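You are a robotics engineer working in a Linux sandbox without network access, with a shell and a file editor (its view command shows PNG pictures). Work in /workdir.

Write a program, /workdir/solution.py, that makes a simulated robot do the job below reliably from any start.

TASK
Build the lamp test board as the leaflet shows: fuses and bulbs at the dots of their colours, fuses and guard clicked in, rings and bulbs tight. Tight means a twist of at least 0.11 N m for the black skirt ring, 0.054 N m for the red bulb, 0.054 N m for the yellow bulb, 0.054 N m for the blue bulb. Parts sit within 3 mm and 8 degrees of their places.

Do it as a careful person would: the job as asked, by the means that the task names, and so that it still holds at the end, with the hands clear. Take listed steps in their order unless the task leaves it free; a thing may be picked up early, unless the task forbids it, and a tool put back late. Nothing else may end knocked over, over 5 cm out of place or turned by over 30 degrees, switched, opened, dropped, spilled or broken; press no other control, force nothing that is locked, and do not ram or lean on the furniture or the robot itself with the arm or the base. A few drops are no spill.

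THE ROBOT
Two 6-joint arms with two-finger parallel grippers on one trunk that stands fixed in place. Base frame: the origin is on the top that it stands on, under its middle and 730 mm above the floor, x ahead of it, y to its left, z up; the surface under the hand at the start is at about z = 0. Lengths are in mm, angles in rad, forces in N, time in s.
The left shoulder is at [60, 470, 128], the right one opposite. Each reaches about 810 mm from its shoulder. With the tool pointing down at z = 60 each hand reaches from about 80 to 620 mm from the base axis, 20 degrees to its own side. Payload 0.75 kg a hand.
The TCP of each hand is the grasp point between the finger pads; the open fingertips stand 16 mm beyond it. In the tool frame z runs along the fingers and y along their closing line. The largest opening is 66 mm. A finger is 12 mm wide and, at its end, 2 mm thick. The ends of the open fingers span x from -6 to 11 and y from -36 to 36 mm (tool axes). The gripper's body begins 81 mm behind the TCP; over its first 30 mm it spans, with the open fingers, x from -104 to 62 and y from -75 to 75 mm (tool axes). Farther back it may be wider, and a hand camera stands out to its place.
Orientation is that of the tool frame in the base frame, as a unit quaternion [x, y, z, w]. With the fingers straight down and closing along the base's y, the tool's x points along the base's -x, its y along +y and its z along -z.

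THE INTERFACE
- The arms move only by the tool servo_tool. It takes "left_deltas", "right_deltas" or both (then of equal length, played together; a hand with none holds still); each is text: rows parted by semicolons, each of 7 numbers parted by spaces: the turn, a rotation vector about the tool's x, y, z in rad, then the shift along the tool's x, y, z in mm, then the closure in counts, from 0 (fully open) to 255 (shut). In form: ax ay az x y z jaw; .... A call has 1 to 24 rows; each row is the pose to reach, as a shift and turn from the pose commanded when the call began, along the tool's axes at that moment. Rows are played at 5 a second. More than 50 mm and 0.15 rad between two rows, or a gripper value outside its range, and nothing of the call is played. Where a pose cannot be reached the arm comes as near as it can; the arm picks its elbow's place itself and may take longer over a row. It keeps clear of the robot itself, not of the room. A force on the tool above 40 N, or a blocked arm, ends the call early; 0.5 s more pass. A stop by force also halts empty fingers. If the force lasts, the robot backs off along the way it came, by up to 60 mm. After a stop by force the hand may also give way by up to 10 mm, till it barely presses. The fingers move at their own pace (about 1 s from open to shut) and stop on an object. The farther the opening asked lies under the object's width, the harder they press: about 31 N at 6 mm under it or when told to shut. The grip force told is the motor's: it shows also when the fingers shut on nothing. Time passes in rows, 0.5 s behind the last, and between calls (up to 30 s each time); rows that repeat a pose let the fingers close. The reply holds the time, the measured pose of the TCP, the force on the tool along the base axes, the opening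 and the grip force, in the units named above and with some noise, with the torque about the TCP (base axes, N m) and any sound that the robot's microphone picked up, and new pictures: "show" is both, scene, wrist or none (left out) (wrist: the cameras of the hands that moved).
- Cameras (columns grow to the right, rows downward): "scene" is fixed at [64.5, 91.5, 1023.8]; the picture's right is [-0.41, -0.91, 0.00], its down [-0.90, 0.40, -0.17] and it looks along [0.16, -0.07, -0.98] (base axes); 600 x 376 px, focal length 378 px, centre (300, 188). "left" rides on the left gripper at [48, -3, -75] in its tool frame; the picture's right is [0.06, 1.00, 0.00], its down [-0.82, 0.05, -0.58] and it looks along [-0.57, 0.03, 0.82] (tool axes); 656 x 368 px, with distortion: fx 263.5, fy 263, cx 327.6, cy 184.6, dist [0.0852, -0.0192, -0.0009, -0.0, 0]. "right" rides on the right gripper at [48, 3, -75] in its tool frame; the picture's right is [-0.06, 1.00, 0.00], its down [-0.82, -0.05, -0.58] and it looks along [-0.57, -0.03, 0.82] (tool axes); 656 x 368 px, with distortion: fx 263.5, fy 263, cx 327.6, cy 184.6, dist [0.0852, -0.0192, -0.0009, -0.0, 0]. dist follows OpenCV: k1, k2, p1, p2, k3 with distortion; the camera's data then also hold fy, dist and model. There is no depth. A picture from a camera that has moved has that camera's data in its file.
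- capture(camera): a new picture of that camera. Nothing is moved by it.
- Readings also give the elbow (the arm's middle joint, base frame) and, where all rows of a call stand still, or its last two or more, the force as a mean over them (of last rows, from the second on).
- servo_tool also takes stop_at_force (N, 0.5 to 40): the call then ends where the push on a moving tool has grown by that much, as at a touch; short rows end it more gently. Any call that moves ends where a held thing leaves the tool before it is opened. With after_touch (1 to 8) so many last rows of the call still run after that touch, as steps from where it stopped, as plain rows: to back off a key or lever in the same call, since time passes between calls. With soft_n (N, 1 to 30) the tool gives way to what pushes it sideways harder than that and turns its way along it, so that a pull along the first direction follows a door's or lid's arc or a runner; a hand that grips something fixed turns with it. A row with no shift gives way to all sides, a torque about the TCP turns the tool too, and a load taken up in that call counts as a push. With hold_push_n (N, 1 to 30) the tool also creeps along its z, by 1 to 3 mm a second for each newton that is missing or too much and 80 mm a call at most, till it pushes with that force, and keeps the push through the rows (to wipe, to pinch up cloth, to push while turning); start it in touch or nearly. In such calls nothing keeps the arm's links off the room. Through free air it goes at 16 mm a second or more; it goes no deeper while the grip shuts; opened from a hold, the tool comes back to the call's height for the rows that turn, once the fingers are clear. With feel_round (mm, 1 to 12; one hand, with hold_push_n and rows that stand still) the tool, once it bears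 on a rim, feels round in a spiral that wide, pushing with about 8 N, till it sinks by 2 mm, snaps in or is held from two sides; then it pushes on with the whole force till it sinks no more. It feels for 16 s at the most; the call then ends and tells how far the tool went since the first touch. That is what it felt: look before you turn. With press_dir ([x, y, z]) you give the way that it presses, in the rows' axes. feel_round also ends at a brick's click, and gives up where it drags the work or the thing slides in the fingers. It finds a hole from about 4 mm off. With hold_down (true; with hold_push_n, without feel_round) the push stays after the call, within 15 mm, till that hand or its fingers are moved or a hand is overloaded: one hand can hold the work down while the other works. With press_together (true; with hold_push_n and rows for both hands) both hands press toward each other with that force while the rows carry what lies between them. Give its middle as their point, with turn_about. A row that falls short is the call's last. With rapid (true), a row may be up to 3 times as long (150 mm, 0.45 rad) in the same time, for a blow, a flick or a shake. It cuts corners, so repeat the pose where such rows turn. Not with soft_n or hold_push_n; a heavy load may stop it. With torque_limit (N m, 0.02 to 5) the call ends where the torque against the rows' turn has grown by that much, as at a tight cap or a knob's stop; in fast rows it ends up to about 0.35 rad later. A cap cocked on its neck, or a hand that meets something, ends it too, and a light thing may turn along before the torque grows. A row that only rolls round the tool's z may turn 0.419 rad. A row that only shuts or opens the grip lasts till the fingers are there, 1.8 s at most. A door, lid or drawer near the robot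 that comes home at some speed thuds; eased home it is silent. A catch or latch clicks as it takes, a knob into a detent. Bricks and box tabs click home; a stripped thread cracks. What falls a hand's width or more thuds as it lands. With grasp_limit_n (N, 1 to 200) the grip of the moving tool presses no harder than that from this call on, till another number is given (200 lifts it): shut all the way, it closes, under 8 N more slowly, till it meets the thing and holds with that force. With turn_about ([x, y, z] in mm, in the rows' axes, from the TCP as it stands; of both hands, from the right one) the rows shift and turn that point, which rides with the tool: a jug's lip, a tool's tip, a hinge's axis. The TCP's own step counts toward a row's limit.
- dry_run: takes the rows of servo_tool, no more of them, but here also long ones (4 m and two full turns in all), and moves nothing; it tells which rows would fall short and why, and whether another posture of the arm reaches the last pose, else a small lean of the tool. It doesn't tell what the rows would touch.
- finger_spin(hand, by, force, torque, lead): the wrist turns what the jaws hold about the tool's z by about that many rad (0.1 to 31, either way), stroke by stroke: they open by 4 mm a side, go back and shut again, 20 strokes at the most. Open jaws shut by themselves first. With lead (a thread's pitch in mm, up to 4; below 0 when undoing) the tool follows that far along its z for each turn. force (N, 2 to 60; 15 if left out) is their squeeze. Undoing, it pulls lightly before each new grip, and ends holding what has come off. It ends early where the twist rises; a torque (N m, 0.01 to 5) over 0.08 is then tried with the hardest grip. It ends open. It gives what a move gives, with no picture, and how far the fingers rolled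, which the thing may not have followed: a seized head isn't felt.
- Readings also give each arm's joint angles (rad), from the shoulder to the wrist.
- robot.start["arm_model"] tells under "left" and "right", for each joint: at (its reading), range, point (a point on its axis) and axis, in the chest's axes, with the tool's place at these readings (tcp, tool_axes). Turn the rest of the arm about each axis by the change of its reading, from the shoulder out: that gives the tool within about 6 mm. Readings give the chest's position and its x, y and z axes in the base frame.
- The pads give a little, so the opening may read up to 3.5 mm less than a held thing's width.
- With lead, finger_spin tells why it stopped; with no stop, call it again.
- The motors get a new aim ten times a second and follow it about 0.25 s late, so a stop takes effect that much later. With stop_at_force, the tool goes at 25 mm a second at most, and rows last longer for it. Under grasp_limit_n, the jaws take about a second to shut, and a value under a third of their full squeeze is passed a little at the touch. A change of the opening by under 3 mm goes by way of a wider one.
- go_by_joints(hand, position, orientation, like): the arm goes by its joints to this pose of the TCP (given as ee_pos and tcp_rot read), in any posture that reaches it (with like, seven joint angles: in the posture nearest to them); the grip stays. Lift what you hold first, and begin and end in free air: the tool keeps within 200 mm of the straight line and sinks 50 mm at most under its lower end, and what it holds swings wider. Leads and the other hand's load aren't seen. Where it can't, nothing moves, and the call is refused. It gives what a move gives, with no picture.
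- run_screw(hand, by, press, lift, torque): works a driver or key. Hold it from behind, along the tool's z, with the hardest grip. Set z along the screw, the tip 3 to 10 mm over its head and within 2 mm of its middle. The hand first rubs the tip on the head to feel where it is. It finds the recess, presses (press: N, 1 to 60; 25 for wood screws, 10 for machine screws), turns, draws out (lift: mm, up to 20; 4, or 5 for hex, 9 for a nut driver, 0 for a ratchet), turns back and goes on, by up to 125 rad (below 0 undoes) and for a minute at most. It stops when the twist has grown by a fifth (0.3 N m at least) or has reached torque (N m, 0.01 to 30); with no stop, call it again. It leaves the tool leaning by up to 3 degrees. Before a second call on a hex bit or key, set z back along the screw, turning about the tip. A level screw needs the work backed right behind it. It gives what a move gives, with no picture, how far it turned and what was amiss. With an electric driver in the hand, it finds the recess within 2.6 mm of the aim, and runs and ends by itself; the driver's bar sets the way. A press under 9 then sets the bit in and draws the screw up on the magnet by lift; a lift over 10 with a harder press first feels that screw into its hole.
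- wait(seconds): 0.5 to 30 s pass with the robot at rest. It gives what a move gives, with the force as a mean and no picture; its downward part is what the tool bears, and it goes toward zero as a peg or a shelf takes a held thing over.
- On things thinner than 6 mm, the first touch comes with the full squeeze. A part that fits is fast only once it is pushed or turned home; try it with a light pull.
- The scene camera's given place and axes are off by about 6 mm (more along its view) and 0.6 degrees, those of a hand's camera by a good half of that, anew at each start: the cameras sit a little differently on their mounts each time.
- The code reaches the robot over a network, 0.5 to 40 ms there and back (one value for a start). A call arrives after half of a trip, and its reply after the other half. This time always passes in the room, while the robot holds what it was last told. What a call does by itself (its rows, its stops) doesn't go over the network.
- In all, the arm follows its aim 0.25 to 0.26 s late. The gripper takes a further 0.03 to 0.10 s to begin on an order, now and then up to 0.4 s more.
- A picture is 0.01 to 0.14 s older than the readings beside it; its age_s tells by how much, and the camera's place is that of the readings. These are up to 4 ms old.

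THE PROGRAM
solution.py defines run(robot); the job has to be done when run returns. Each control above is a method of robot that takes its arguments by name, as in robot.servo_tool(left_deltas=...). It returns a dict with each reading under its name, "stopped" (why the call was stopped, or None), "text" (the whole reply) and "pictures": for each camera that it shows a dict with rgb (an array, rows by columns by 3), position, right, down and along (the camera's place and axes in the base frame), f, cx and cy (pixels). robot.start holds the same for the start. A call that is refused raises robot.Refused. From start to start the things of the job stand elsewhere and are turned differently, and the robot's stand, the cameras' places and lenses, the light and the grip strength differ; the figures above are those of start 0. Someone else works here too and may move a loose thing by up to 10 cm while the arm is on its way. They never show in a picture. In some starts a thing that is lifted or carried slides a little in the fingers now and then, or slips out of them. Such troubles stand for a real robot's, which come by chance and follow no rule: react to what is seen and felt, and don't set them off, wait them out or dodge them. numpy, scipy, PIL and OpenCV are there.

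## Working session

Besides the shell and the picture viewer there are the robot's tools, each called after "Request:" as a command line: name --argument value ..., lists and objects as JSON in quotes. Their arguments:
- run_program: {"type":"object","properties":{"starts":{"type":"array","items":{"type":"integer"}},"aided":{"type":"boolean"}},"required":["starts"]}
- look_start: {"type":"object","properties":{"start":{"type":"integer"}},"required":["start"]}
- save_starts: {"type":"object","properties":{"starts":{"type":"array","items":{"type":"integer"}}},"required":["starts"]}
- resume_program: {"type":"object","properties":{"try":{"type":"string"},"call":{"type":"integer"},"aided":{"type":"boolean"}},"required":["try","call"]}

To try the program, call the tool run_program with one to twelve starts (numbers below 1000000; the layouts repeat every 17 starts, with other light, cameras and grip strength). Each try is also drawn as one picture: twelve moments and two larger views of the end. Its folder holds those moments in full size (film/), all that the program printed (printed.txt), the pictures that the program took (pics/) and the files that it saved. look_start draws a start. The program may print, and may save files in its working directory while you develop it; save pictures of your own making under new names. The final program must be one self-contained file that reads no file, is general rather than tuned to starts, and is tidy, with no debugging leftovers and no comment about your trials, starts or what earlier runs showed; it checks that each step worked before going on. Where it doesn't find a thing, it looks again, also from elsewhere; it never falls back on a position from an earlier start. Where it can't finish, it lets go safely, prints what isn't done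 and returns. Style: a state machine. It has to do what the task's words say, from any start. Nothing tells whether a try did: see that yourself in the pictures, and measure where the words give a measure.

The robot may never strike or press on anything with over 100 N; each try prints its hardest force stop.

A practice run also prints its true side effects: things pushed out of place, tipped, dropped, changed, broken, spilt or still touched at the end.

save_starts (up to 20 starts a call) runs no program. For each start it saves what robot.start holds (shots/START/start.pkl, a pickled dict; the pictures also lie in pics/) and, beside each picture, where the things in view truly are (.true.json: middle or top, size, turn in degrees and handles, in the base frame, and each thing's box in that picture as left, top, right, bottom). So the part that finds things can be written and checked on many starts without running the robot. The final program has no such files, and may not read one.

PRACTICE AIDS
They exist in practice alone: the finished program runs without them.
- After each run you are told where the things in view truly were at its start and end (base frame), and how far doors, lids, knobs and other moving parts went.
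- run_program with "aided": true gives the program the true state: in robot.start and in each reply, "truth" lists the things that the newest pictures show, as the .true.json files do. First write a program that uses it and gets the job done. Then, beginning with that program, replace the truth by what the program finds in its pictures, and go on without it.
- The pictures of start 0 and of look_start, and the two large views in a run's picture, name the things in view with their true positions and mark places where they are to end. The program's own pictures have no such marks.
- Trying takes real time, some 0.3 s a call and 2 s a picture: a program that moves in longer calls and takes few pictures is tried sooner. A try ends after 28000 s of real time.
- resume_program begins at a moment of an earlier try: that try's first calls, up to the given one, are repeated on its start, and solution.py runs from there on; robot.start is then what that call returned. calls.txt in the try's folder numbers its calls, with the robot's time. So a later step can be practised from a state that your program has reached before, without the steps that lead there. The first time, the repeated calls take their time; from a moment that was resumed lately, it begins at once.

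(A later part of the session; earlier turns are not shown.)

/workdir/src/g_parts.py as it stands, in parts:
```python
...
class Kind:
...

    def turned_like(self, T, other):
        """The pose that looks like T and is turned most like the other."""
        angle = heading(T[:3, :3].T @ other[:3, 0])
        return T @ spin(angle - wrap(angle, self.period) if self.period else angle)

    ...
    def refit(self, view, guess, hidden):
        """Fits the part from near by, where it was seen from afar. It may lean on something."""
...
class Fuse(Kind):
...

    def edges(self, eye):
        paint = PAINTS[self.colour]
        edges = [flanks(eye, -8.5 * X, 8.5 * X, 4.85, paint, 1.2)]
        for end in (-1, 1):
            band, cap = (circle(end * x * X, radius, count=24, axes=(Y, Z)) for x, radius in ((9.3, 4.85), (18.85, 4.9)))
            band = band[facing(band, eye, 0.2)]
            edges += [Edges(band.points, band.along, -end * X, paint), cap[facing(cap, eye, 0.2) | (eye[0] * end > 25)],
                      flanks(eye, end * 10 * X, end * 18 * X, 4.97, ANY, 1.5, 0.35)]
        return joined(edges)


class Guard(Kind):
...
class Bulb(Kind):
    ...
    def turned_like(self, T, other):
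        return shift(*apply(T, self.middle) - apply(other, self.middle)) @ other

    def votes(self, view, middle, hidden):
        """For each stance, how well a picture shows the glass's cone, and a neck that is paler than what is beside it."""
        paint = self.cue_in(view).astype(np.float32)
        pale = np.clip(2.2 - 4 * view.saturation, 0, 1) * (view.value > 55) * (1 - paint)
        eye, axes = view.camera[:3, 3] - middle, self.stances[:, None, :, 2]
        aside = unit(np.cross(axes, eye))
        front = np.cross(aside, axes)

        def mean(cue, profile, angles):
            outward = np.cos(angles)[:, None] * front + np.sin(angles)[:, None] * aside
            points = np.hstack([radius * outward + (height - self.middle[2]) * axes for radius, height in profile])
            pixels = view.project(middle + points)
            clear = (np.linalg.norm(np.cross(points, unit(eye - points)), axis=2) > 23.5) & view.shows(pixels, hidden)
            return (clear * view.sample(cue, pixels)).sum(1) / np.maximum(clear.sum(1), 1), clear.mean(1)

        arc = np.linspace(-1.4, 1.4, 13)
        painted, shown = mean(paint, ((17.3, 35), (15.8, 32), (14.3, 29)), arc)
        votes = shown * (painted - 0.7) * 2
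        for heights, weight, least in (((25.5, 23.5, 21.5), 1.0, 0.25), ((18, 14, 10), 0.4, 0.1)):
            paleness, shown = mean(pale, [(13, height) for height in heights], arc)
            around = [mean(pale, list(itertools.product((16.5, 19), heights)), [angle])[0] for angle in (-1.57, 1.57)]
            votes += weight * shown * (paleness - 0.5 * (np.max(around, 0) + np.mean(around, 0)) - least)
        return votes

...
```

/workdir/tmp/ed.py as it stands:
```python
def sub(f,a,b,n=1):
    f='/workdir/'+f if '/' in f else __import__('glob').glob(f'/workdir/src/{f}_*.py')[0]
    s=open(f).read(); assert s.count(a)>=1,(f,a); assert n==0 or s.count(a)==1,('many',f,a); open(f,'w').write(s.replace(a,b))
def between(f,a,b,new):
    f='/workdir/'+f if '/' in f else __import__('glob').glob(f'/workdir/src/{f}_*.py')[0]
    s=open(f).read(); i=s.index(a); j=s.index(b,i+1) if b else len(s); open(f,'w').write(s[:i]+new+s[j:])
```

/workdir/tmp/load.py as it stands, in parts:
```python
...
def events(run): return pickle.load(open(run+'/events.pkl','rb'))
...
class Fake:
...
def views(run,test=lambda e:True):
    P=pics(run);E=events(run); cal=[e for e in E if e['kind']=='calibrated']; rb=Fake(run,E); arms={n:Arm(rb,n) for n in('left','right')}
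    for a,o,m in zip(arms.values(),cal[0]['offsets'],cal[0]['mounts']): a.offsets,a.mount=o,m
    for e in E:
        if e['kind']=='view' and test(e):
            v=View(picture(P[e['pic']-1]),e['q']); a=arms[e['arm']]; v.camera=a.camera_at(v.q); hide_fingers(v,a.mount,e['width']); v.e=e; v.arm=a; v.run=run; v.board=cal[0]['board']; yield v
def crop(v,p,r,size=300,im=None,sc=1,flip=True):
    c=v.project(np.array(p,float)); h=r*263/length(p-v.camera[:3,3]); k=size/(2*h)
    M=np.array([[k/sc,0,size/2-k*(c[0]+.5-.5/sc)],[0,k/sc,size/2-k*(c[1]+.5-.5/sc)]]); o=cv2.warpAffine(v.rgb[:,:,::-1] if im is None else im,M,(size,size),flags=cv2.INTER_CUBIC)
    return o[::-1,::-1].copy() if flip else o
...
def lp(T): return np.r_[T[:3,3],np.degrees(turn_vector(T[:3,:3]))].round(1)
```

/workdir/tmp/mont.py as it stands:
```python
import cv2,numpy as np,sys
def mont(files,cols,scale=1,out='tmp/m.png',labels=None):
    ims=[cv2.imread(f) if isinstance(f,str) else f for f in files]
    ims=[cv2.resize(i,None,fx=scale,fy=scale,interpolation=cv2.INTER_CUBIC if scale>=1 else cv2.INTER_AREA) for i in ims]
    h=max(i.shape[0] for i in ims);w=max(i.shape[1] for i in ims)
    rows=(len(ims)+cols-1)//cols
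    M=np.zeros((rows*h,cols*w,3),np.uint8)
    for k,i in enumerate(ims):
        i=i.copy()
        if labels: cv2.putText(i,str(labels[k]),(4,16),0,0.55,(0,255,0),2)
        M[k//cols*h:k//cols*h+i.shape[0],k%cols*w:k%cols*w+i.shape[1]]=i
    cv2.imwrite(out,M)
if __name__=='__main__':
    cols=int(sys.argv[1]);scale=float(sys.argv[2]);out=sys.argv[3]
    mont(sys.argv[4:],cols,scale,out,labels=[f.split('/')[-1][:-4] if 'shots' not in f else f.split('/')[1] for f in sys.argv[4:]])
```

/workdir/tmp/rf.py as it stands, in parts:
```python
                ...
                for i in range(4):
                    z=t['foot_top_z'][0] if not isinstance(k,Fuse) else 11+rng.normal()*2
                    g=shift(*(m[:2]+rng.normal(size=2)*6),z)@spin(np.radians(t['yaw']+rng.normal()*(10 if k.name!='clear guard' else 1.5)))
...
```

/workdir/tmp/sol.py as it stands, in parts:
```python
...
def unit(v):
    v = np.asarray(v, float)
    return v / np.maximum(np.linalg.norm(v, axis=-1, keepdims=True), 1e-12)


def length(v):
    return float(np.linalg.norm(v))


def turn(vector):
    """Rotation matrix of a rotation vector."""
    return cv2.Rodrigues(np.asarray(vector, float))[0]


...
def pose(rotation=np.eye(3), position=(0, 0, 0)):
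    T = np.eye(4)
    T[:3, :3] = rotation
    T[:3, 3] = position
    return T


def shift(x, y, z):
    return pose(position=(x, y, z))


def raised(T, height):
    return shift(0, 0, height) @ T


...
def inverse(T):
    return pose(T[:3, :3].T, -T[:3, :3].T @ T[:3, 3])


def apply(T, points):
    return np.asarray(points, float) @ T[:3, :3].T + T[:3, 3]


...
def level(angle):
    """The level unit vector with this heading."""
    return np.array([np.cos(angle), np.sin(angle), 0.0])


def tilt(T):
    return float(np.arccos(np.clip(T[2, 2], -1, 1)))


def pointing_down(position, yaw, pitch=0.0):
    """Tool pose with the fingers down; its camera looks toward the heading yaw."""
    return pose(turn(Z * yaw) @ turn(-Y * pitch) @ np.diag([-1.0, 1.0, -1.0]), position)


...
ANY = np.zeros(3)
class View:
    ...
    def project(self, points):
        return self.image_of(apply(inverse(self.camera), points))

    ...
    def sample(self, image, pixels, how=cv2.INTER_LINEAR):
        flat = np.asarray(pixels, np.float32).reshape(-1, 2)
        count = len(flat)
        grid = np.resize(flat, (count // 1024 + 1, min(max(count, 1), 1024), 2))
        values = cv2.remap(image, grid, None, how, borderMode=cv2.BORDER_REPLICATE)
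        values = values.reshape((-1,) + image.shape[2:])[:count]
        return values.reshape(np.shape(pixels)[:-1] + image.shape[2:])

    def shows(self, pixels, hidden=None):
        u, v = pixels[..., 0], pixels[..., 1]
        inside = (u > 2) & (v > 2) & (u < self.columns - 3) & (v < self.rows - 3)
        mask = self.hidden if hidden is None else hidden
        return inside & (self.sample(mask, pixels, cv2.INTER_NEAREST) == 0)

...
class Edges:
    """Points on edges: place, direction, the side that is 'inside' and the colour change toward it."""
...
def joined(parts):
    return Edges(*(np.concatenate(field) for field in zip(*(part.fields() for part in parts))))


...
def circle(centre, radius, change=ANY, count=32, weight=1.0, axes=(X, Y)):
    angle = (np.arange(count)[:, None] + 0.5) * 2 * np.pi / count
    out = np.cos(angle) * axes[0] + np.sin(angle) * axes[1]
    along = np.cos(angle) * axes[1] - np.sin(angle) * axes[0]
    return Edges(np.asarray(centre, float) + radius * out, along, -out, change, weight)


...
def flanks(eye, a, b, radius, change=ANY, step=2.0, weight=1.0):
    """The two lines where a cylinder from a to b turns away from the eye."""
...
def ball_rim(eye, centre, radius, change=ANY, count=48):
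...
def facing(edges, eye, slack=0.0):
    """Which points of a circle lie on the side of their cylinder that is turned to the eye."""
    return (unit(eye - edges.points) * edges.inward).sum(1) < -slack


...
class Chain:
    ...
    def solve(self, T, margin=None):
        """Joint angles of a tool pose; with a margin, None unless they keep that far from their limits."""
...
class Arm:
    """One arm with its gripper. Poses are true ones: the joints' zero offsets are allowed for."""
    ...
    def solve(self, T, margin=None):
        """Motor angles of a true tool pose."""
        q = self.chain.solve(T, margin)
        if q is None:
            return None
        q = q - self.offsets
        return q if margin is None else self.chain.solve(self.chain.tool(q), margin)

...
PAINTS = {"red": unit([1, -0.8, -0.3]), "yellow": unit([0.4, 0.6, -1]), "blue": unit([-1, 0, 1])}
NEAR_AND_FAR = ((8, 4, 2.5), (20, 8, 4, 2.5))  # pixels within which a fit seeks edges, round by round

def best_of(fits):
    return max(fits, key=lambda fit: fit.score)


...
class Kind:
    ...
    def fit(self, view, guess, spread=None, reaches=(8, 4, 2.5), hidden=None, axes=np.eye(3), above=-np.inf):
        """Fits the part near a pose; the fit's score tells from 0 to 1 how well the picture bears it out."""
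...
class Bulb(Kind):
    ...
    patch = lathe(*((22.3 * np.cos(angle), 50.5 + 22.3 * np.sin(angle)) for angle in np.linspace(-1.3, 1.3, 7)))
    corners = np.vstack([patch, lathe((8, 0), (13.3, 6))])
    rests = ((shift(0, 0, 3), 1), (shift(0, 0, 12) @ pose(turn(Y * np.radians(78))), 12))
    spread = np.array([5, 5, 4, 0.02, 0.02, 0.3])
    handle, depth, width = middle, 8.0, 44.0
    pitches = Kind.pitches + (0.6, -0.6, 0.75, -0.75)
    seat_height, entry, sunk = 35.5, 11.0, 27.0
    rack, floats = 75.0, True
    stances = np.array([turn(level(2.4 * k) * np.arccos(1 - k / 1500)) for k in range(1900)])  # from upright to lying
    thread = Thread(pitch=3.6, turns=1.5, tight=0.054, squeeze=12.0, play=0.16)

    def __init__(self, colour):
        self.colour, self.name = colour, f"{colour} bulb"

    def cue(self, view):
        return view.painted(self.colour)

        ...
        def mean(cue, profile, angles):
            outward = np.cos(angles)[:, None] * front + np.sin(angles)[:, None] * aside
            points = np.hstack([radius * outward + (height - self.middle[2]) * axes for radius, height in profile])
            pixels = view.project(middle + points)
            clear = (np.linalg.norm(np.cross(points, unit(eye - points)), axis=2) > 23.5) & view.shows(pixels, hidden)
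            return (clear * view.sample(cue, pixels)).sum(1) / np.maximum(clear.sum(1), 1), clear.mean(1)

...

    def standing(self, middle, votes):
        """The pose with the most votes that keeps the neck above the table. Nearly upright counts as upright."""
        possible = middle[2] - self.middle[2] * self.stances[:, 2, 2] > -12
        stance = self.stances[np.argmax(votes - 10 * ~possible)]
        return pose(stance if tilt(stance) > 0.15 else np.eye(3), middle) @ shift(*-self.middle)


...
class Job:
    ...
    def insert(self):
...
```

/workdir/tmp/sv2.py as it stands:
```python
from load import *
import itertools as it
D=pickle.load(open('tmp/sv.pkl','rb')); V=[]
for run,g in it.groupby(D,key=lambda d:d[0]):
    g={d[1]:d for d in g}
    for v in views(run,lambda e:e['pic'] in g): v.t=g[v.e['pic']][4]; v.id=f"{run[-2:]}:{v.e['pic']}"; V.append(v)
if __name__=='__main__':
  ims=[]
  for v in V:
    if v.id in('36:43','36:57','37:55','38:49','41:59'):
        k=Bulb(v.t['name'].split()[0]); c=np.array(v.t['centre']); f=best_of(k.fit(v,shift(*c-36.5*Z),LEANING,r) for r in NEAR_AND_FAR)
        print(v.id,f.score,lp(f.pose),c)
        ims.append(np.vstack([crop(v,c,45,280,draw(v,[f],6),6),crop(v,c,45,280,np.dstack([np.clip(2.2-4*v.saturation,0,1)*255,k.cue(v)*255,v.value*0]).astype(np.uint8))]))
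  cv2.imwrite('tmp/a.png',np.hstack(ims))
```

View /workdir/tmp/a.png

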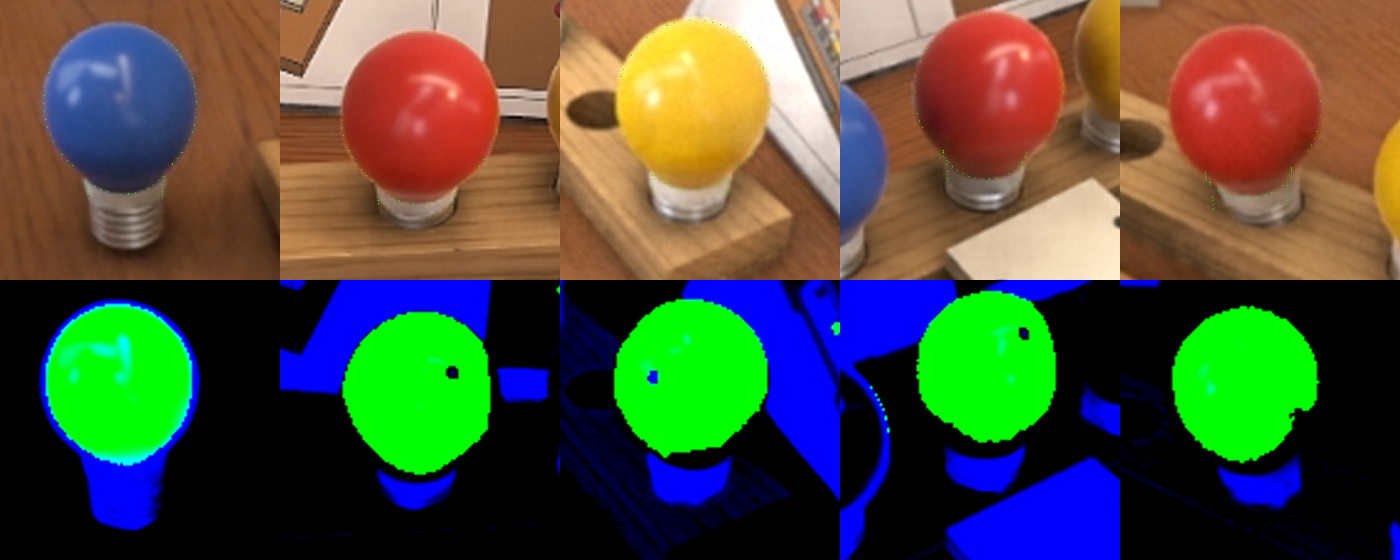

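```bash
cd /workdir && cat > tmp/sv3.py <<'EOF'
from sv2 import *
ims=[]
class Ball(Bulb):
    def edges(s,eye): b=ball_rim(eye,s.middle,22.25,PAINTS[s.colour],64); return b[b.points[:,2]>42]
for v in V:
    if v.id in('36:43','36:45','37:55','38:49'):
        k=Ball(v.t['name'].split()[0]); c=np.array(v.t['centre']); f=best_of(k.fit(v,shift(*c-36.5*Z),np.array([5,5,.5,1e-4,1e-4,1e-4]),r) for r in NEAR_AND_FAR)
        g=best_of(k.fit(v,shift(*c-36.5*Z),np.array([15,15,15,1e-4,1e-4,1e-4]),r) for r in NEAR_AND_FAR)
        print(v.id,f.score,lp(f.pose)[:3],lp(g.pose)[:3],c, length(g.local[:3,3])/length(f.local[:3,3])); f=g
        eye=inverse(f.local)[:3,3]; fr=unit(eye*[1,1,0]); side=np.cross(Z,fr)
        r,z=np.meshgrid(np.arange(-26,26,.15),np.arange(50,-14,-.15)); im=v.sample(v.rgb,v.project(apply(f.pose,r[...,None]*side+z[...,None]*Z)),cv2.INTER_CUBIC)[...,::-1].copy()
        for h in range(-10,50,5): cv2.putText(im,f'{h}',(0,int((50-h)/.15)+4),0,.4,(0,255,0)); [cv2.circle(im,(int((x+26)/.15),int((50-h)/.15)),1,(0,255,0),-1) for x in range(-20,21,5)]
        print('  drop per mm radius',(eye[2]-28)/(length(eye[:2])-14)); ims.append(im)
cv2.imwrite('tmp/a.png',np.hstack(ims))
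EOF
rm -f tmp/a.png; python3 tmp/sv3.py
```

```text
36:43 1.0 [134.4  48.2  -0.2] [134.8  50.9  -1.5] [140.  51.  37.] 1.0123041164664714
  drop per mm radius 0.8189697945821273
36:45 1.0 [135.8  50.1   0. ] [134.2  51.8  -1. ] [140.  51.  37.] 1.0101160084858185
  drop per mm radius 0.8039342978056486
37:55 1.0 [468.6 133.9   4.1] [469.5 135.7   3. ] [472. 135.  41.] 1.0091785462095189
  drop per mm radius 0.8242795194302914
38:49 0.7441860465116279 [435.8 164.9   4.3] [439.6 161.6   2.1] [436. 167.  41.] 1.022844092031761
  drop per mm radius 0.8019123490096227
```

View /workdir/tmp/a.png

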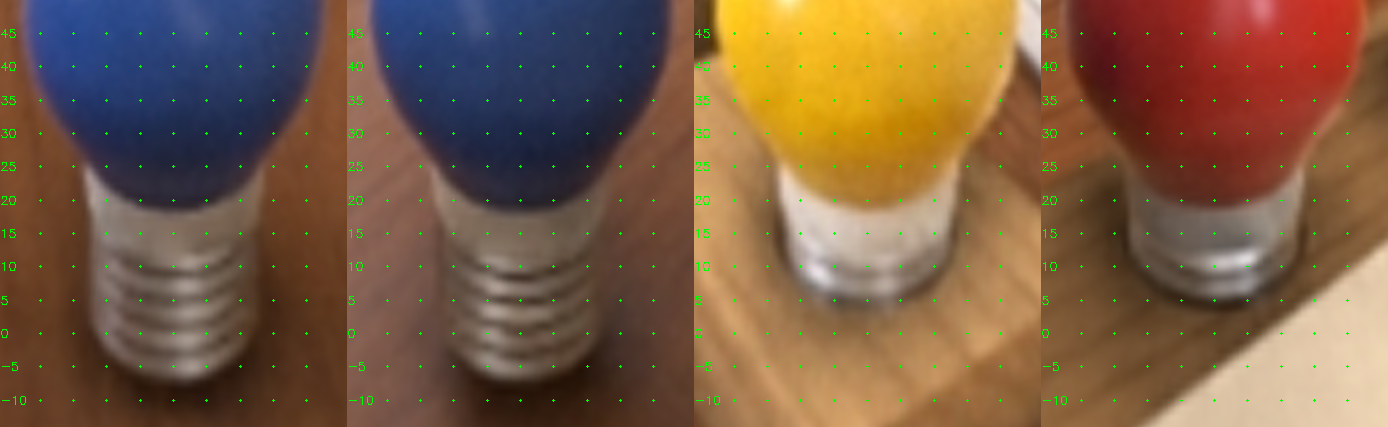

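```bash
cd /workdir && cat tmp/ed.py tmp/mk.py && cat > tmp/e1.py <<'EOF'
from ed import *
between('g','''    def edges(self, eye):
        ball, band''','''    def turned_like(self, T, other):
        return shift(''','''    def edges(self, eye):
        paint = PAINTS[self.colour]
        ball, hem = ball_rim(eye, self.middle, 22.15, paint, 64), circle(Z * 30, 13.7, count=48)
        hem = hem[facing(hem, eye, 0.15)]
        neck = joined([Edges(hem.points, hem.along, Z, paint), flanks(eye, 23 * Z, 29 * Z, 13.2, unit([-0.5, 0, 1]), 1.0),
                       flanks(eye, 7 * Z, 21 * Z, 12.6, ANY, 2.0, 0.4)])
        sight = unit(eye - neck.points)
        clear = np.linalg.norm(np.cross(self.middle - neck.points, sight), axis=1) > 23.2
        return joined([ball[ball.points[:, 2] > 41], neck[clear | (eye[2] < 30)]])

''')
sub('g','((17.3, 35), (15.8, 32), (14.3, 29))','((16.8, 35.5), (15.6, 33.5), (14.5, 31.5))')
sub('g','((25.5, 23.5, 21.5), 1.0, 0.25)','((28, 25, 22), 1.0, 0.25)')
EOF
cd tmp && python3 e1.py && cd .. && sed -n 312,335p src/g_parts.py && cat > tmp/sv4.py <<'EOF'
from sv2 import *
import time
last=None
for v in V:
    k=Bulb(v.t['name'].split()[0]); c=np.array(v.t['centre'])
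    if (v.id[:2],v.t['name'],v.t['tilt'])!=last: last=(v.id[:2],v.t['name'],v.t['tilt']); print('\n',*last,end=': ')
    if v.t['tilt']>30: 
        f=k.refit(v,shift(*c-46.5*Z),v.hidden); print(f"{f.score:.2f}",lp(f.pose)[:3],np.degrees(tilt(f.pose)).round(),end=' '); continue
    f=best_of(k.fit(v,shift(*c-36.5*Z),None,r) for r in NEAR_AND_FAR); m=apply(f.pose,k.middle)
    Vo=k.votes(v,m,v.hidden)[:170]; z=k.stances[Vo.argmax()][:,2]
    g=best_of(k.fit(v,pose(R,m)@shift(*-k.middle),np.array([3,3,3,.15,.15,.1]),(4,2.5)) for R in [np.eye(3)]+[turn(level(a)*.25) for a in np.arange(6)*np.pi/3])
    print(f"v{np.degrees(np.arccos(unit(v.camera[:3,3]-c)[2])):.0f} [{57*z[0]:.0f},{57*z[1]:.0f}]{Vo.max():.1f} ({57*g.pose[0,2]:.0f},{57*g.pose[1,2]:.0f}){g.score:.2f}",end=' | ')
EOF
python3 tmp/sv4.py
```

```text
def sub(f,a,b,n=1):
    f='/workdir/'+f if '/' in f else __import__('glob').glob(f'/workdir/src/{f}_*.py')[0]
    s=open(f).read(); assert s.count(a)>=1,(f,a); assert n==0 or s.count(a)==1,('many',f,a); open(f,'w').write(s.replace(a,b))
def between(f,a,b,new):
    f='/workdir/'+f if '/' in f else __import__('glob').glob(f'/workdir/src/{f}_*.py')[0]
    s=open(f).read(); i=s.index(a); j=s.index(b,i+1) if b else len(s); open(f,'w').write(s[:i]+new+s[j:])
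# builds tmp/sol.py (dev lines on) for offline use
import glob,re
parts=[re.sub(r'^from [a-z]_\w+ import \*\n+','',open(f).read()) for f in sorted(glob.glob('/workdir/src/[a-z]_*.py'))]
s='\n\n'.join(p.rstrip('\n')+'\n' for p in parts)
s=re.sub(r'(?m)^(\s*)#D ',r'\1',s)
s+='''
QUIET=[False]
def log(*a):
    if not QUIET[0]: print(*[f'{x:.2f}' if isinstance(x,(float,np.floating)) else x for x in a])
def event(*a,**k): pass
def truth_error(*a,**k): return ''
'''
open('/workdir/tmp/sol.py','w').write(s)
        self.colour, self.name = colour, f"{colour} bulb"

    def cue(self, view):
        return view.painted(self.colour)

    def edges(self, eye):
        paint = PAINTS[self.colour]
        ball, hem = ball_rim(eye, self.middle, 22.15, paint, 64), circle(Z * 30, 13.7, count=48)
        hem = hem[facing(hem, eye, 0.15)]
        neck = joined([Edges(hem.points, hem.along, Z, paint), flanks(eye, 23 * Z, 29 * Z, 13.2, unit([-0.5, 0, 1]), 1.0),
                       flanks(eye, 7 * Z, 21 * Z, 12.6, ANY, 2.0, 0.4)])
        sight = unit(eye - neck.points)
        clear = np.linalg.norm(np.cross(self.middle - neck.points, sight), axis=1) > 23.2
        return joined([ball[ball.points[:, 2] > 41], neck[clear | (eye[2] < 30)]])

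    def turned_like(self, T, other):
        return shift(*apply(T, self.middle) - apply(other, self.middle)) @ other

    def votes(self, view, middle, hidden):
        """For each stance, how well a picture shows the glass's cone, and a neck that is paler than what is beside it."""
        paint = self.cue_in(view).astype(np.float32)
        pale = np.clip(2.2 - 4 * view.saturation, 0, 1) * (view.value > 55) * (1 - paint)
        eye, axes = view.camera[:3, 3] - middle, self.stances[:, None, :, 2]
        aside = unit(np.cross(axes, eye))

 36 blue bulb 0: v39 [2,-6]0.4 (-0,14)1.00 | v55 [1,-9]0.8 (-0,1)1.00 | v52 [18,2]0.3 (-2,-0)0.89 | v55 [15,-12]0.3 (-0,1)0.95 | 
 36 red bulb 8: v57 [-11,7]0.4 (-9,3)0.93 | v51 [-8,1]0.4 (-14,-7)0.99 | v52 [3,11]0.3 (-8,1)0.95 | v56 [-14,3]0.4 (-5,1)0.98 | v57 [-1,13]0.3 (-7,4)0.92 | v31 [-10,-6]0.0 (0,0)1.00 | v32 [-3,-0]0.2 (-1,2)1.00 | 
 36 yellow bulb 8: v55 [-13,-5]0.6 (-9,0)0.97 | v54 [13,-16]0.1 (-9,2)0.72 | v54 [-11,7]0.4 (-9,1)0.88 | v56 [-4,-14]0.5 (-7,-2)0.92 | v55 [-8,1]0.5 (-5,1)0.96 | v37 [1,2]0.3 (-1,1)0.90 | v36 [-5,3]0.2 (0,2)1.00 | 
 37 red bulb 0: v56 [-7,6]0.6 (-5,3)0.95 | v55 [-1,-12]0.5 (-0,1)0.90 | v53 [6,8]0.4 (-0,0)0.94 | 
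 37 yellow bulb 0: v56 [-7,9]0.5 (-3,2)0.97 | v55 [-4,-10]0.6 (1,2)0.96 | v51 [6,12]0.3 (10,8)0.88 | 
 37 blue bulb 0: v56 [-7,6]0.6 (-4,2)0.99 | v52 [-2,-7]0.7 (4,-10)0.94 | v55 [10,12]0.5 (0,0)0.93 | 
 38 red bulb 0: v55 [-7,6]0.6 (-1,1)0.85 | v56 [12,7]0.3 (3,1)0.94 | v56 [-10,-2]0.6 (0,-0)0.90 | 
 38 yellow bulb 8: v54 [-11,7]0.4 (-6,1)0.82 | v56 [-10,-6]0.5 (-7,1)0.96 | v55 [-12,-0]0.5 (-6,2)0.96 | 
 38 blue bulb 0: v55 [-7,6]0.7 (-1,1)0.96 | v55 [-7,6]0.8 (-4,3)0.96 | v55 [10,4]0.5 (3,2)0.97 | v55 [-13,-5]0.8 (-3,-2)0.95 | 
 40 yellow bulb 0: v60 [-9,14]0.5 (-2,0)0.89 | v55 [-8,-10]0.6 (-1,-1)0.96 | v55 [17,8]0.2 (7,3)0.67 | 
 40 yellow bulb 77: 0.94 [  89.8 -204.2    9.9] 77.0 0.94 [  87.8 -205.6    8.6] 77.0 
 41 blue bulb 83: 1.00 [353.3 177.8   8.3] 78.0 1.00 [346.5 175.6  11. ] 80.0 0.95 [340.5 173.9   9.6] 79.0 
 41 red bulb 10: v55 [-10,4]0.3 (-10,3)0.94 | v55 [-13,-5]0.5 (-10,1)0.97 | v57 [9,15]0.2 (2,6)0.81 | v56 [-4,15]0.3 (-11,4)0.88 | v42 [-8,1]0.4 (-13,-9)1.00 | v44 [1,2]0.3 (11,5)0.94 | 
 41 yellow bulb 9: v52 [-10,-2]0.5 (-10,-2)0.99 | v55 [9,8]0.1 (4,6)0.73 | v44 [-10,-2]0.2 (-12,-7)1.00 | v56 [-1,13]0.3 (-6,5)0.70 | v36 [-8,1]0.3 (-0,-14)1.00 | v38 [-3,-0]0.3 (-9,-0)1.00 | 
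```

```bash
cd /workdir && cat > tmp/e1.py <<'EOF'
from ed import *
between('g','''    def votes(self, view, middle, hidden):''','''    def standing(''','''    def votes(self, view, middle):
        """For each stance, how well a picture shows the paint's hem and the flanks of the white collar below it."""
        eye, axes = view.camera[:3, 3] - middle, self.stances[:, None, :, 2]
        aside = unit(np.cross(axes, eye))

        def vote(points, inward, change):
            inner, outer = (view.project(middle + points + side * inward) for side in (1.1, -1.1))
            step = np.maximum((view.sample(view.tone, inner) - view.sample(view.tone, outer)) @ change, 0)
            clear = np.clip(np.linalg.norm(np.cross(points, unit(eye - points)), axis=2) - 23, 0, 1.5) * view.shows(outer)
            return (clear * (step / (step + 1.5) - 0.3)).mean(1)

        arc, heights = np.linspace(-1.2, 1.2, 13)[:, None], np.linspace(-31, -21.5, 7)[:, None]
        outward = np.cos(arc) * np.cross(aside, axes) + np.sin(arc) * aside
        return (2 * vote(13.7 * outward - 20.5 * axes, unit(axes - outward), PAINTS[self.colour])
                + sum(vote(side * 13.1 * aside + heights * axes, -side * aside, PALER) for side in (-1, 1)))

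''')
sub('g','unit([-0.5, 0, 1]), 1.0)','PALER, 1.0)')
sub('g','NEAR_AND_FAR =','PALER = unit([-0.5, 0, 1])  # than wood\nNEAR_AND_FAR =')
sub('g','np.array([turn(level(2.4 * k) * np.arccos(1 - k / 1500)) for k in range(1900)])','np.array([turn(level(2.4 * k) * (k ** 0.5 / 60 + k / 3500)) for k in range(4000)])')
EOF
cd tmp && python3 e1.py && cd .. && cat > tmp/sv4.py <<'EOF'
from sv2 import *
import time
last=None
for v in V:
    k=Bulb(v.t['name'].split()[0]); c=np.array(v.t['centre'])
    if (v.id[:2],v.t['name'],v.t['tilt'])!=last: last=(v.id[:2],v.t['name'],v.t['tilt']); print('\n',*last,end=': '); S=0
    f=k.refit(v,shift(*c-36.5*Z-10*Z*(v.t['tilt']>30)),v.hidden); m=apply(f.pose,k.middle)
    t0=time.time(); Vo=k.votes(v,m); z=k.stances[Vo.argmax()][:,2]; S=S+Vo; y=k.stances[S.argmax()][:,2]
    print(f"v{np.degrees(np.arccos(unit(v.camera[:3,3]-c)[2])):.0f} z{m[2]:.0f} [{57*z[0]:.0f},{57*z[1]:.0f}]{Vo.max():.1f} ({57*y[0]:.0f},{57*y[1]:.0f})",end=' | ')
print(time.time()-t0)
EOF
python3 tmp/sv4.py
```

```text
 36 blue bulb 0: v39 z51 [8,54]0.2 (8,54) | v55 z50 [2,13]0.9 (2,13) | v52 z50 [49,30]0.2 (1,3) | v55 z50 [0,0]0.2 (1,1) | 
 36 red bulb 8: v57 z53 [-7,-2]0.7 (-7,-2) | v51 z53 [-3,6]0.5 (-6,-0) | v52 z53 [-12,-2]0.7 (-7,2) | v56 z53 [1,1]0.7 (-7,2) | v57 z54 [-9,-3]0.7 (-7,2) | v31 z53 [17,50]0.2 (-7,2) | v32 z54 [-13,0]0.1 (-7,2) | 
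 36 yellow bulb 8: v55 z55 [-5,7]0.8 (-5,7) | v54 z57 [-6,-0]0.4 (-8,3) | v54 z55 [-4,-5]0.4 (-7,2) | v56 z56 [-11,7]1.0 (-7,2) | v55 z53 [2,1]0.7 (-7,2) | v37 z56 [-13,0]0.2 (-7,2) | v36 z55 [34,43]0.1 (-7,2) | 
 37 red bulb 0: v56 z53 [5,-4]1.0 (5,-4) | v55 z53 [2,10]0.9 (0,0) | v53 z55 [-4,-5]0.4 (0,0) | 
 37 yellow bulb 0: v56 z54 [5,-4]1.0 (5,-4) | v55 z54 [3,6]1.2 (1,1) | v51 z55 [38,31]0.5 (0,0) | 
 37 blue bulb 0: v56 z53 [7,-5]0.9 (7,-5) | v52 z55 [3,4]0.5 (1,1) | v55 z55 [25,49]0.3 (1,1) | 
 38 red bulb 0: v55 z53 [5,-4]0.7 (5,-4) | v56 z54 [-1,-2]0.3 (1,-1) | v56 z53 [4,0]0.8 (1,-1) | 
 38 yellow bulb 8: v54 z53 [-3,-3]0.4 (-3,-3) | v56 z54 [-5,7]0.9 (-7,2) | v55 z53 [3,4]0.8 (-5,2) | 
 38 blue bulb 0: v55 z53 [4,-3]0.7 (4,-3) | v55 z53 [4,-3]0.7 (4,-3) | v55 z54 [30,46]0.3 (1,-1) | v55 z53 [7,1]0.6 (1,-1) | 
 40 yellow bulb 0: v60 z54 [3,-5]0.8 (3,-5) | v55 z55 [5,6]1.1 (0,0) | v55 z55 [42,-38]0.2 (0,0) | 
 40 yellow bulb 77: v44 z21 [-54,17]0.8 (-54,17) | v53 z20 [-56,12]0.8 (-51,23) | 
 41 blue bulb 83: v54 z19 [16,43]0.4 (16,43) | v46 z20 [-11,56]0.9 (-11,56) | v54 z19 [-18,53]1.4 (-18,53) | 
 41 red bulb 10: v55 z52 [-8,-1]0.2 (-8,-1) | v55 z52 [-5,10]0.6 (-5,10) | v57 z53 [-1,-51]0.5 (-10,3) | v56 z53 [-11,2]0.4 (-10,3) | v42 z53 [-11,7]0.3 (-10,3) | v44 z54 [28,38]0.5 (-10,3) | 
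 41 yellow bulb 9: v52 z53 [-3,6]0.6 (-3,6) | v55 z53 [-10,-1]0.2 (-3,6) | v44 z53 [50,25]0.1 (-3,6) | v56 z54 [-10,-1]0.2 (-6,4) | v36 z54 [-30,33]0.1 (-6,4) | v38 z54 [-17,1]0.4 (-9,1) | 0.02469038963317871
```

```bash
cd /workdir && python3 - <<'EOF'
import sys; sys.path.insert(0,'tmp')
from load import *
E=events('runs/020_start40')
print({e['kind'] for e in E})
for e in E:
    if 243<=e['n']<=251 and e['kind'] not in('view',):
        print(e['n'],e['kind'],{k:(str(v)[:420]) for k,v in e.items() if k not in('n','kind','truth','pic','clock')} if e['n'] in (248,) else str(e.get('text',e.get('reply','')))[:330])
EOF
cat dev/hooks.py
```

```text
{'calibrated', 'view', 'start'}
import pickle, time, traceback
EVENTS = []
_logf = open('log.txt', 'w')
np.set_printoptions(precision=2, suppress=True, linewidth=200)
class Spy:
    def __init__(s, robot):
        s._r = robot; s.start = robot.start; s.Refused = robot.Refused; s.n = 0; s.pics = 0; s.clock = 0; s.truth = robot.start.get('truth')
        global SPY; SPY = s
    def __getattr__(s, name):
        def call(**kw):
            s.n += 1
            try: r = getattr(s._r, name)(**kw)
            except s.Refused as e:
                log('REFUSED', name, str(e)[:300]); raise
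            s.pics += len(r.get('pictures', {})); s.clock = r.get('clock', s.clock); s.last = r
            if r.get('truth'): s.truth = r['truth']
            extra = [l for l in r['text'].split('\n') if not l.startswith(('clock', 'left_', 'right_', 'chest', 'left joints', 'right joints', 'taken'))]
            if any(extra) and name != 'dry_run': log('  >', name, ' | '.join(extra)[:500])
            return r
        return call
def log(*a):
    _logf.write(f'[{SPY.n} p{SPY.pics} {SPY.clock:.0f}s] ' + ' '.join(f'{x:.2f}' if isinstance(x, (float, np.floating)) else str(x) for x in a) + '\n'); _logf.flush()
def event(kind, **d): EVENTS.append(dict(kind=kind, n=SPY.n, pic=SPY.pics, **d))
def guarded(f, robot):
    t0 = time.time(); c0 = time.process_time(); spy = Spy(robot)
    try: f(spy)
    except Exception: log(traceback.format_exc()); print(traceback.format_exc()[-500:])
    log('real', time.time() - t0, 'cpu', time.process_time() - c0)
    pickle.dump(EVENTS, open('events.pkl', 'wb'))
```

```bash
cd /workdir && grep -E '^\[(24[3-9]|250|286) ' runs/020_start40/log.txt | cut -c1-330; grep -E '^ *(24[6-9]|250)\b' runs/020_start40/calls.txt | cut -c1-300; ls runs/020_start40/film
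```

```text
[248 p61 451s]   > servo_tool right hand out of reach, approached as far as the arm can: row 1 (row 1: joint 5 at its end (1 is at the shoulder); short by 12.0 mm and 0.035 rad)
[248 p61 451s] TROUBLE the right arm stopped: it cannot get there
[248 p61 451s] -- recover
[249 p61 452s]   > servo_tool right hand out of reach, approached as far as the arm can: row 1 (row 1: joint 5 at its end (1 is at the shoulder); short by 5.0 mm and 0.0 rad)
[249 p61 452s] TROUBLE the right arm stopped: it cannot get there
[249 p61 452s] -- recover
[250 p61 452s]   > servo_tool right hand out of reach, approached as far as the arm can: row 1 (row 1: joint 5 at its end (1 is at the shoulder); short by 5.0 mm and 0.0 rad)
[250 p61 452s] TROUBLE the right arm stopped: it cannot get there
[250 p61 452s] -- recover
[286 p61 478s]   > servo_tool right hand out of reach, approached as far as the arm can: row 1 (row 1: joint 5 at its end (1 is at the shoulder); short by 4.0 mm and 0.0 rad)
[286 p61 478s] TROUBLE the right arm stopped: it cannot get there
[286 p61 478s] -- recover
246 444.9 s dry_run
247 450.0 s servo_tool
248 450.8 s servo_tool
249 451.5 s servo_tool
250 452.2 s servo_tool
00_0s.png
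01_22s.png
02_48s.png
03_71s.png
04_100s.png
05_150s.png
06_186s.png
07_223s.png
08_280s.png
09_331s.png
10_413s.png
11_479s.png
```

```bash
cd /workdir && python3 - <<'EOF'
import sys; sys.path.insert(0,'tmp')
from load import *
run='runs/020_start40'; E=events(run); cal=[e for e in E if e['kind']=='calibrated'][0]
a=Arm(Fake(run,E),'right'); a.offsets=cal['offsets'][1]; print(a.offsets,a.chain.limits.T)
def P(v): return pose(turn(np.radians(v[3:])),v[:3])
T=P([82.6,-210.7,5.4,-18.2,-76,-25.3])@inverse(P([-21.5,0,53.5,0,154.2,0])); print(T)
for h in (0,25,50,55): print(h,a.solve(raised(T,h)),a.solve(raised(T,h),.03) is not None)
print(a.solve(pointing_down((300,-470,260),0.)))
print([ (e['arm'],e['q']) for e in E if e['kind']=='view' and e['arm']=='right'][-1])
EOF
```

```text
[-0.01  0.    0.01  0.04 -0.   -0.05] [[-3.05 -1.82  0.03 -3.05 -1.83 -3.05]
 [ 3.05  1.22  3.11  3.05  2.2   3.05]]
[[  -0.53    0.48    0.69   33.97]
 [   0.32    0.88   -0.36 -184.43]
 [  -0.78    0.03   -0.62   21.81]
 [   0.      0.      0.      1.  ]]
0 [ 2.01  0.48  1.91 -0.54  1.54  2.8 ] True
25 [ 2.01  0.42  1.9  -0.54  1.59  2.77] True
50 [ 2.01  0.37  1.89 -0.54  1.66  2.73] True
55 [ 2.01  0.35  1.89 -0.54  1.67  2.73] True
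[ 0.01 -0.39  1.85 -0.04  1.68  0.05]
('right', array([ 1.36,  0.69,  0.96, -0.03,  1.35, -0.02]))
```

View /workdir/runs/020_start40/film/11_479s.png

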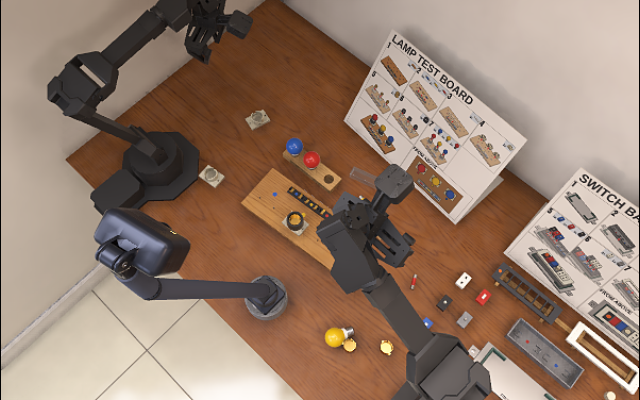

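```bash
cd /workdir && cat > tmp/dr.py <<'EOF'
from load import *
out=[]
for run in ('runs/020_start37','runs/020_start38'):
    for v in views(run,lambda e:e['pic']>26):
        for t in v.e['truth']:
            c=np.array(t['centre']); w=t['name'].split()[-1]
            if w in('foot','shell','ring','fuse','guard','bulb') and t['name'].split()[0] in('red','yellow','blue','cream','brass','black','clear') and (t['tilt']>11 and w!='fuse' or t['foot_top_z'][0]>15) and v.shows(v.project(c)) and unit(v.camera[:3,3]-c)[2]>.72 and length(v.camera[:3,3]-c)<340:
                out.append((w,t,v))
if __name__=='__main__':
    ims=[]; seen={}
    for w,t,v in sorted(out,key=lambda o:(o[0],o[1]['tilt'],length(o[2].camera[:3,3]-o[1]['centre']))):
        key=(v.run,w,t['tilt']//5,round(t['centre'][0]/40)); seen[key]=seen.get(key,0)+1
        if seen[key]>(3 if w in('shell','ring') and t['tilt']>60 else 1): continue
        im=crop(v,np.array(t['centre']),42,150); cv2.putText(im,f"{v.run[-2:]}:{v.e['pic']} t{t['tilt']}",(2,12),0,.42,(255,255,255),1); ims.append(im)
    print(len(out),len(ims)); ims=ims[:36]; ims+=[ims[0]*0]*(-len(ims)%9)
    cv2.imwrite('tmp/a.png',np.vstack([np.hstack(ims[i:i+9]) for i in range(0,len(ims),9)]))
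EOF
rm -f tmp/a.png; python3 tmp/dr.py
```

```text
84 32
```

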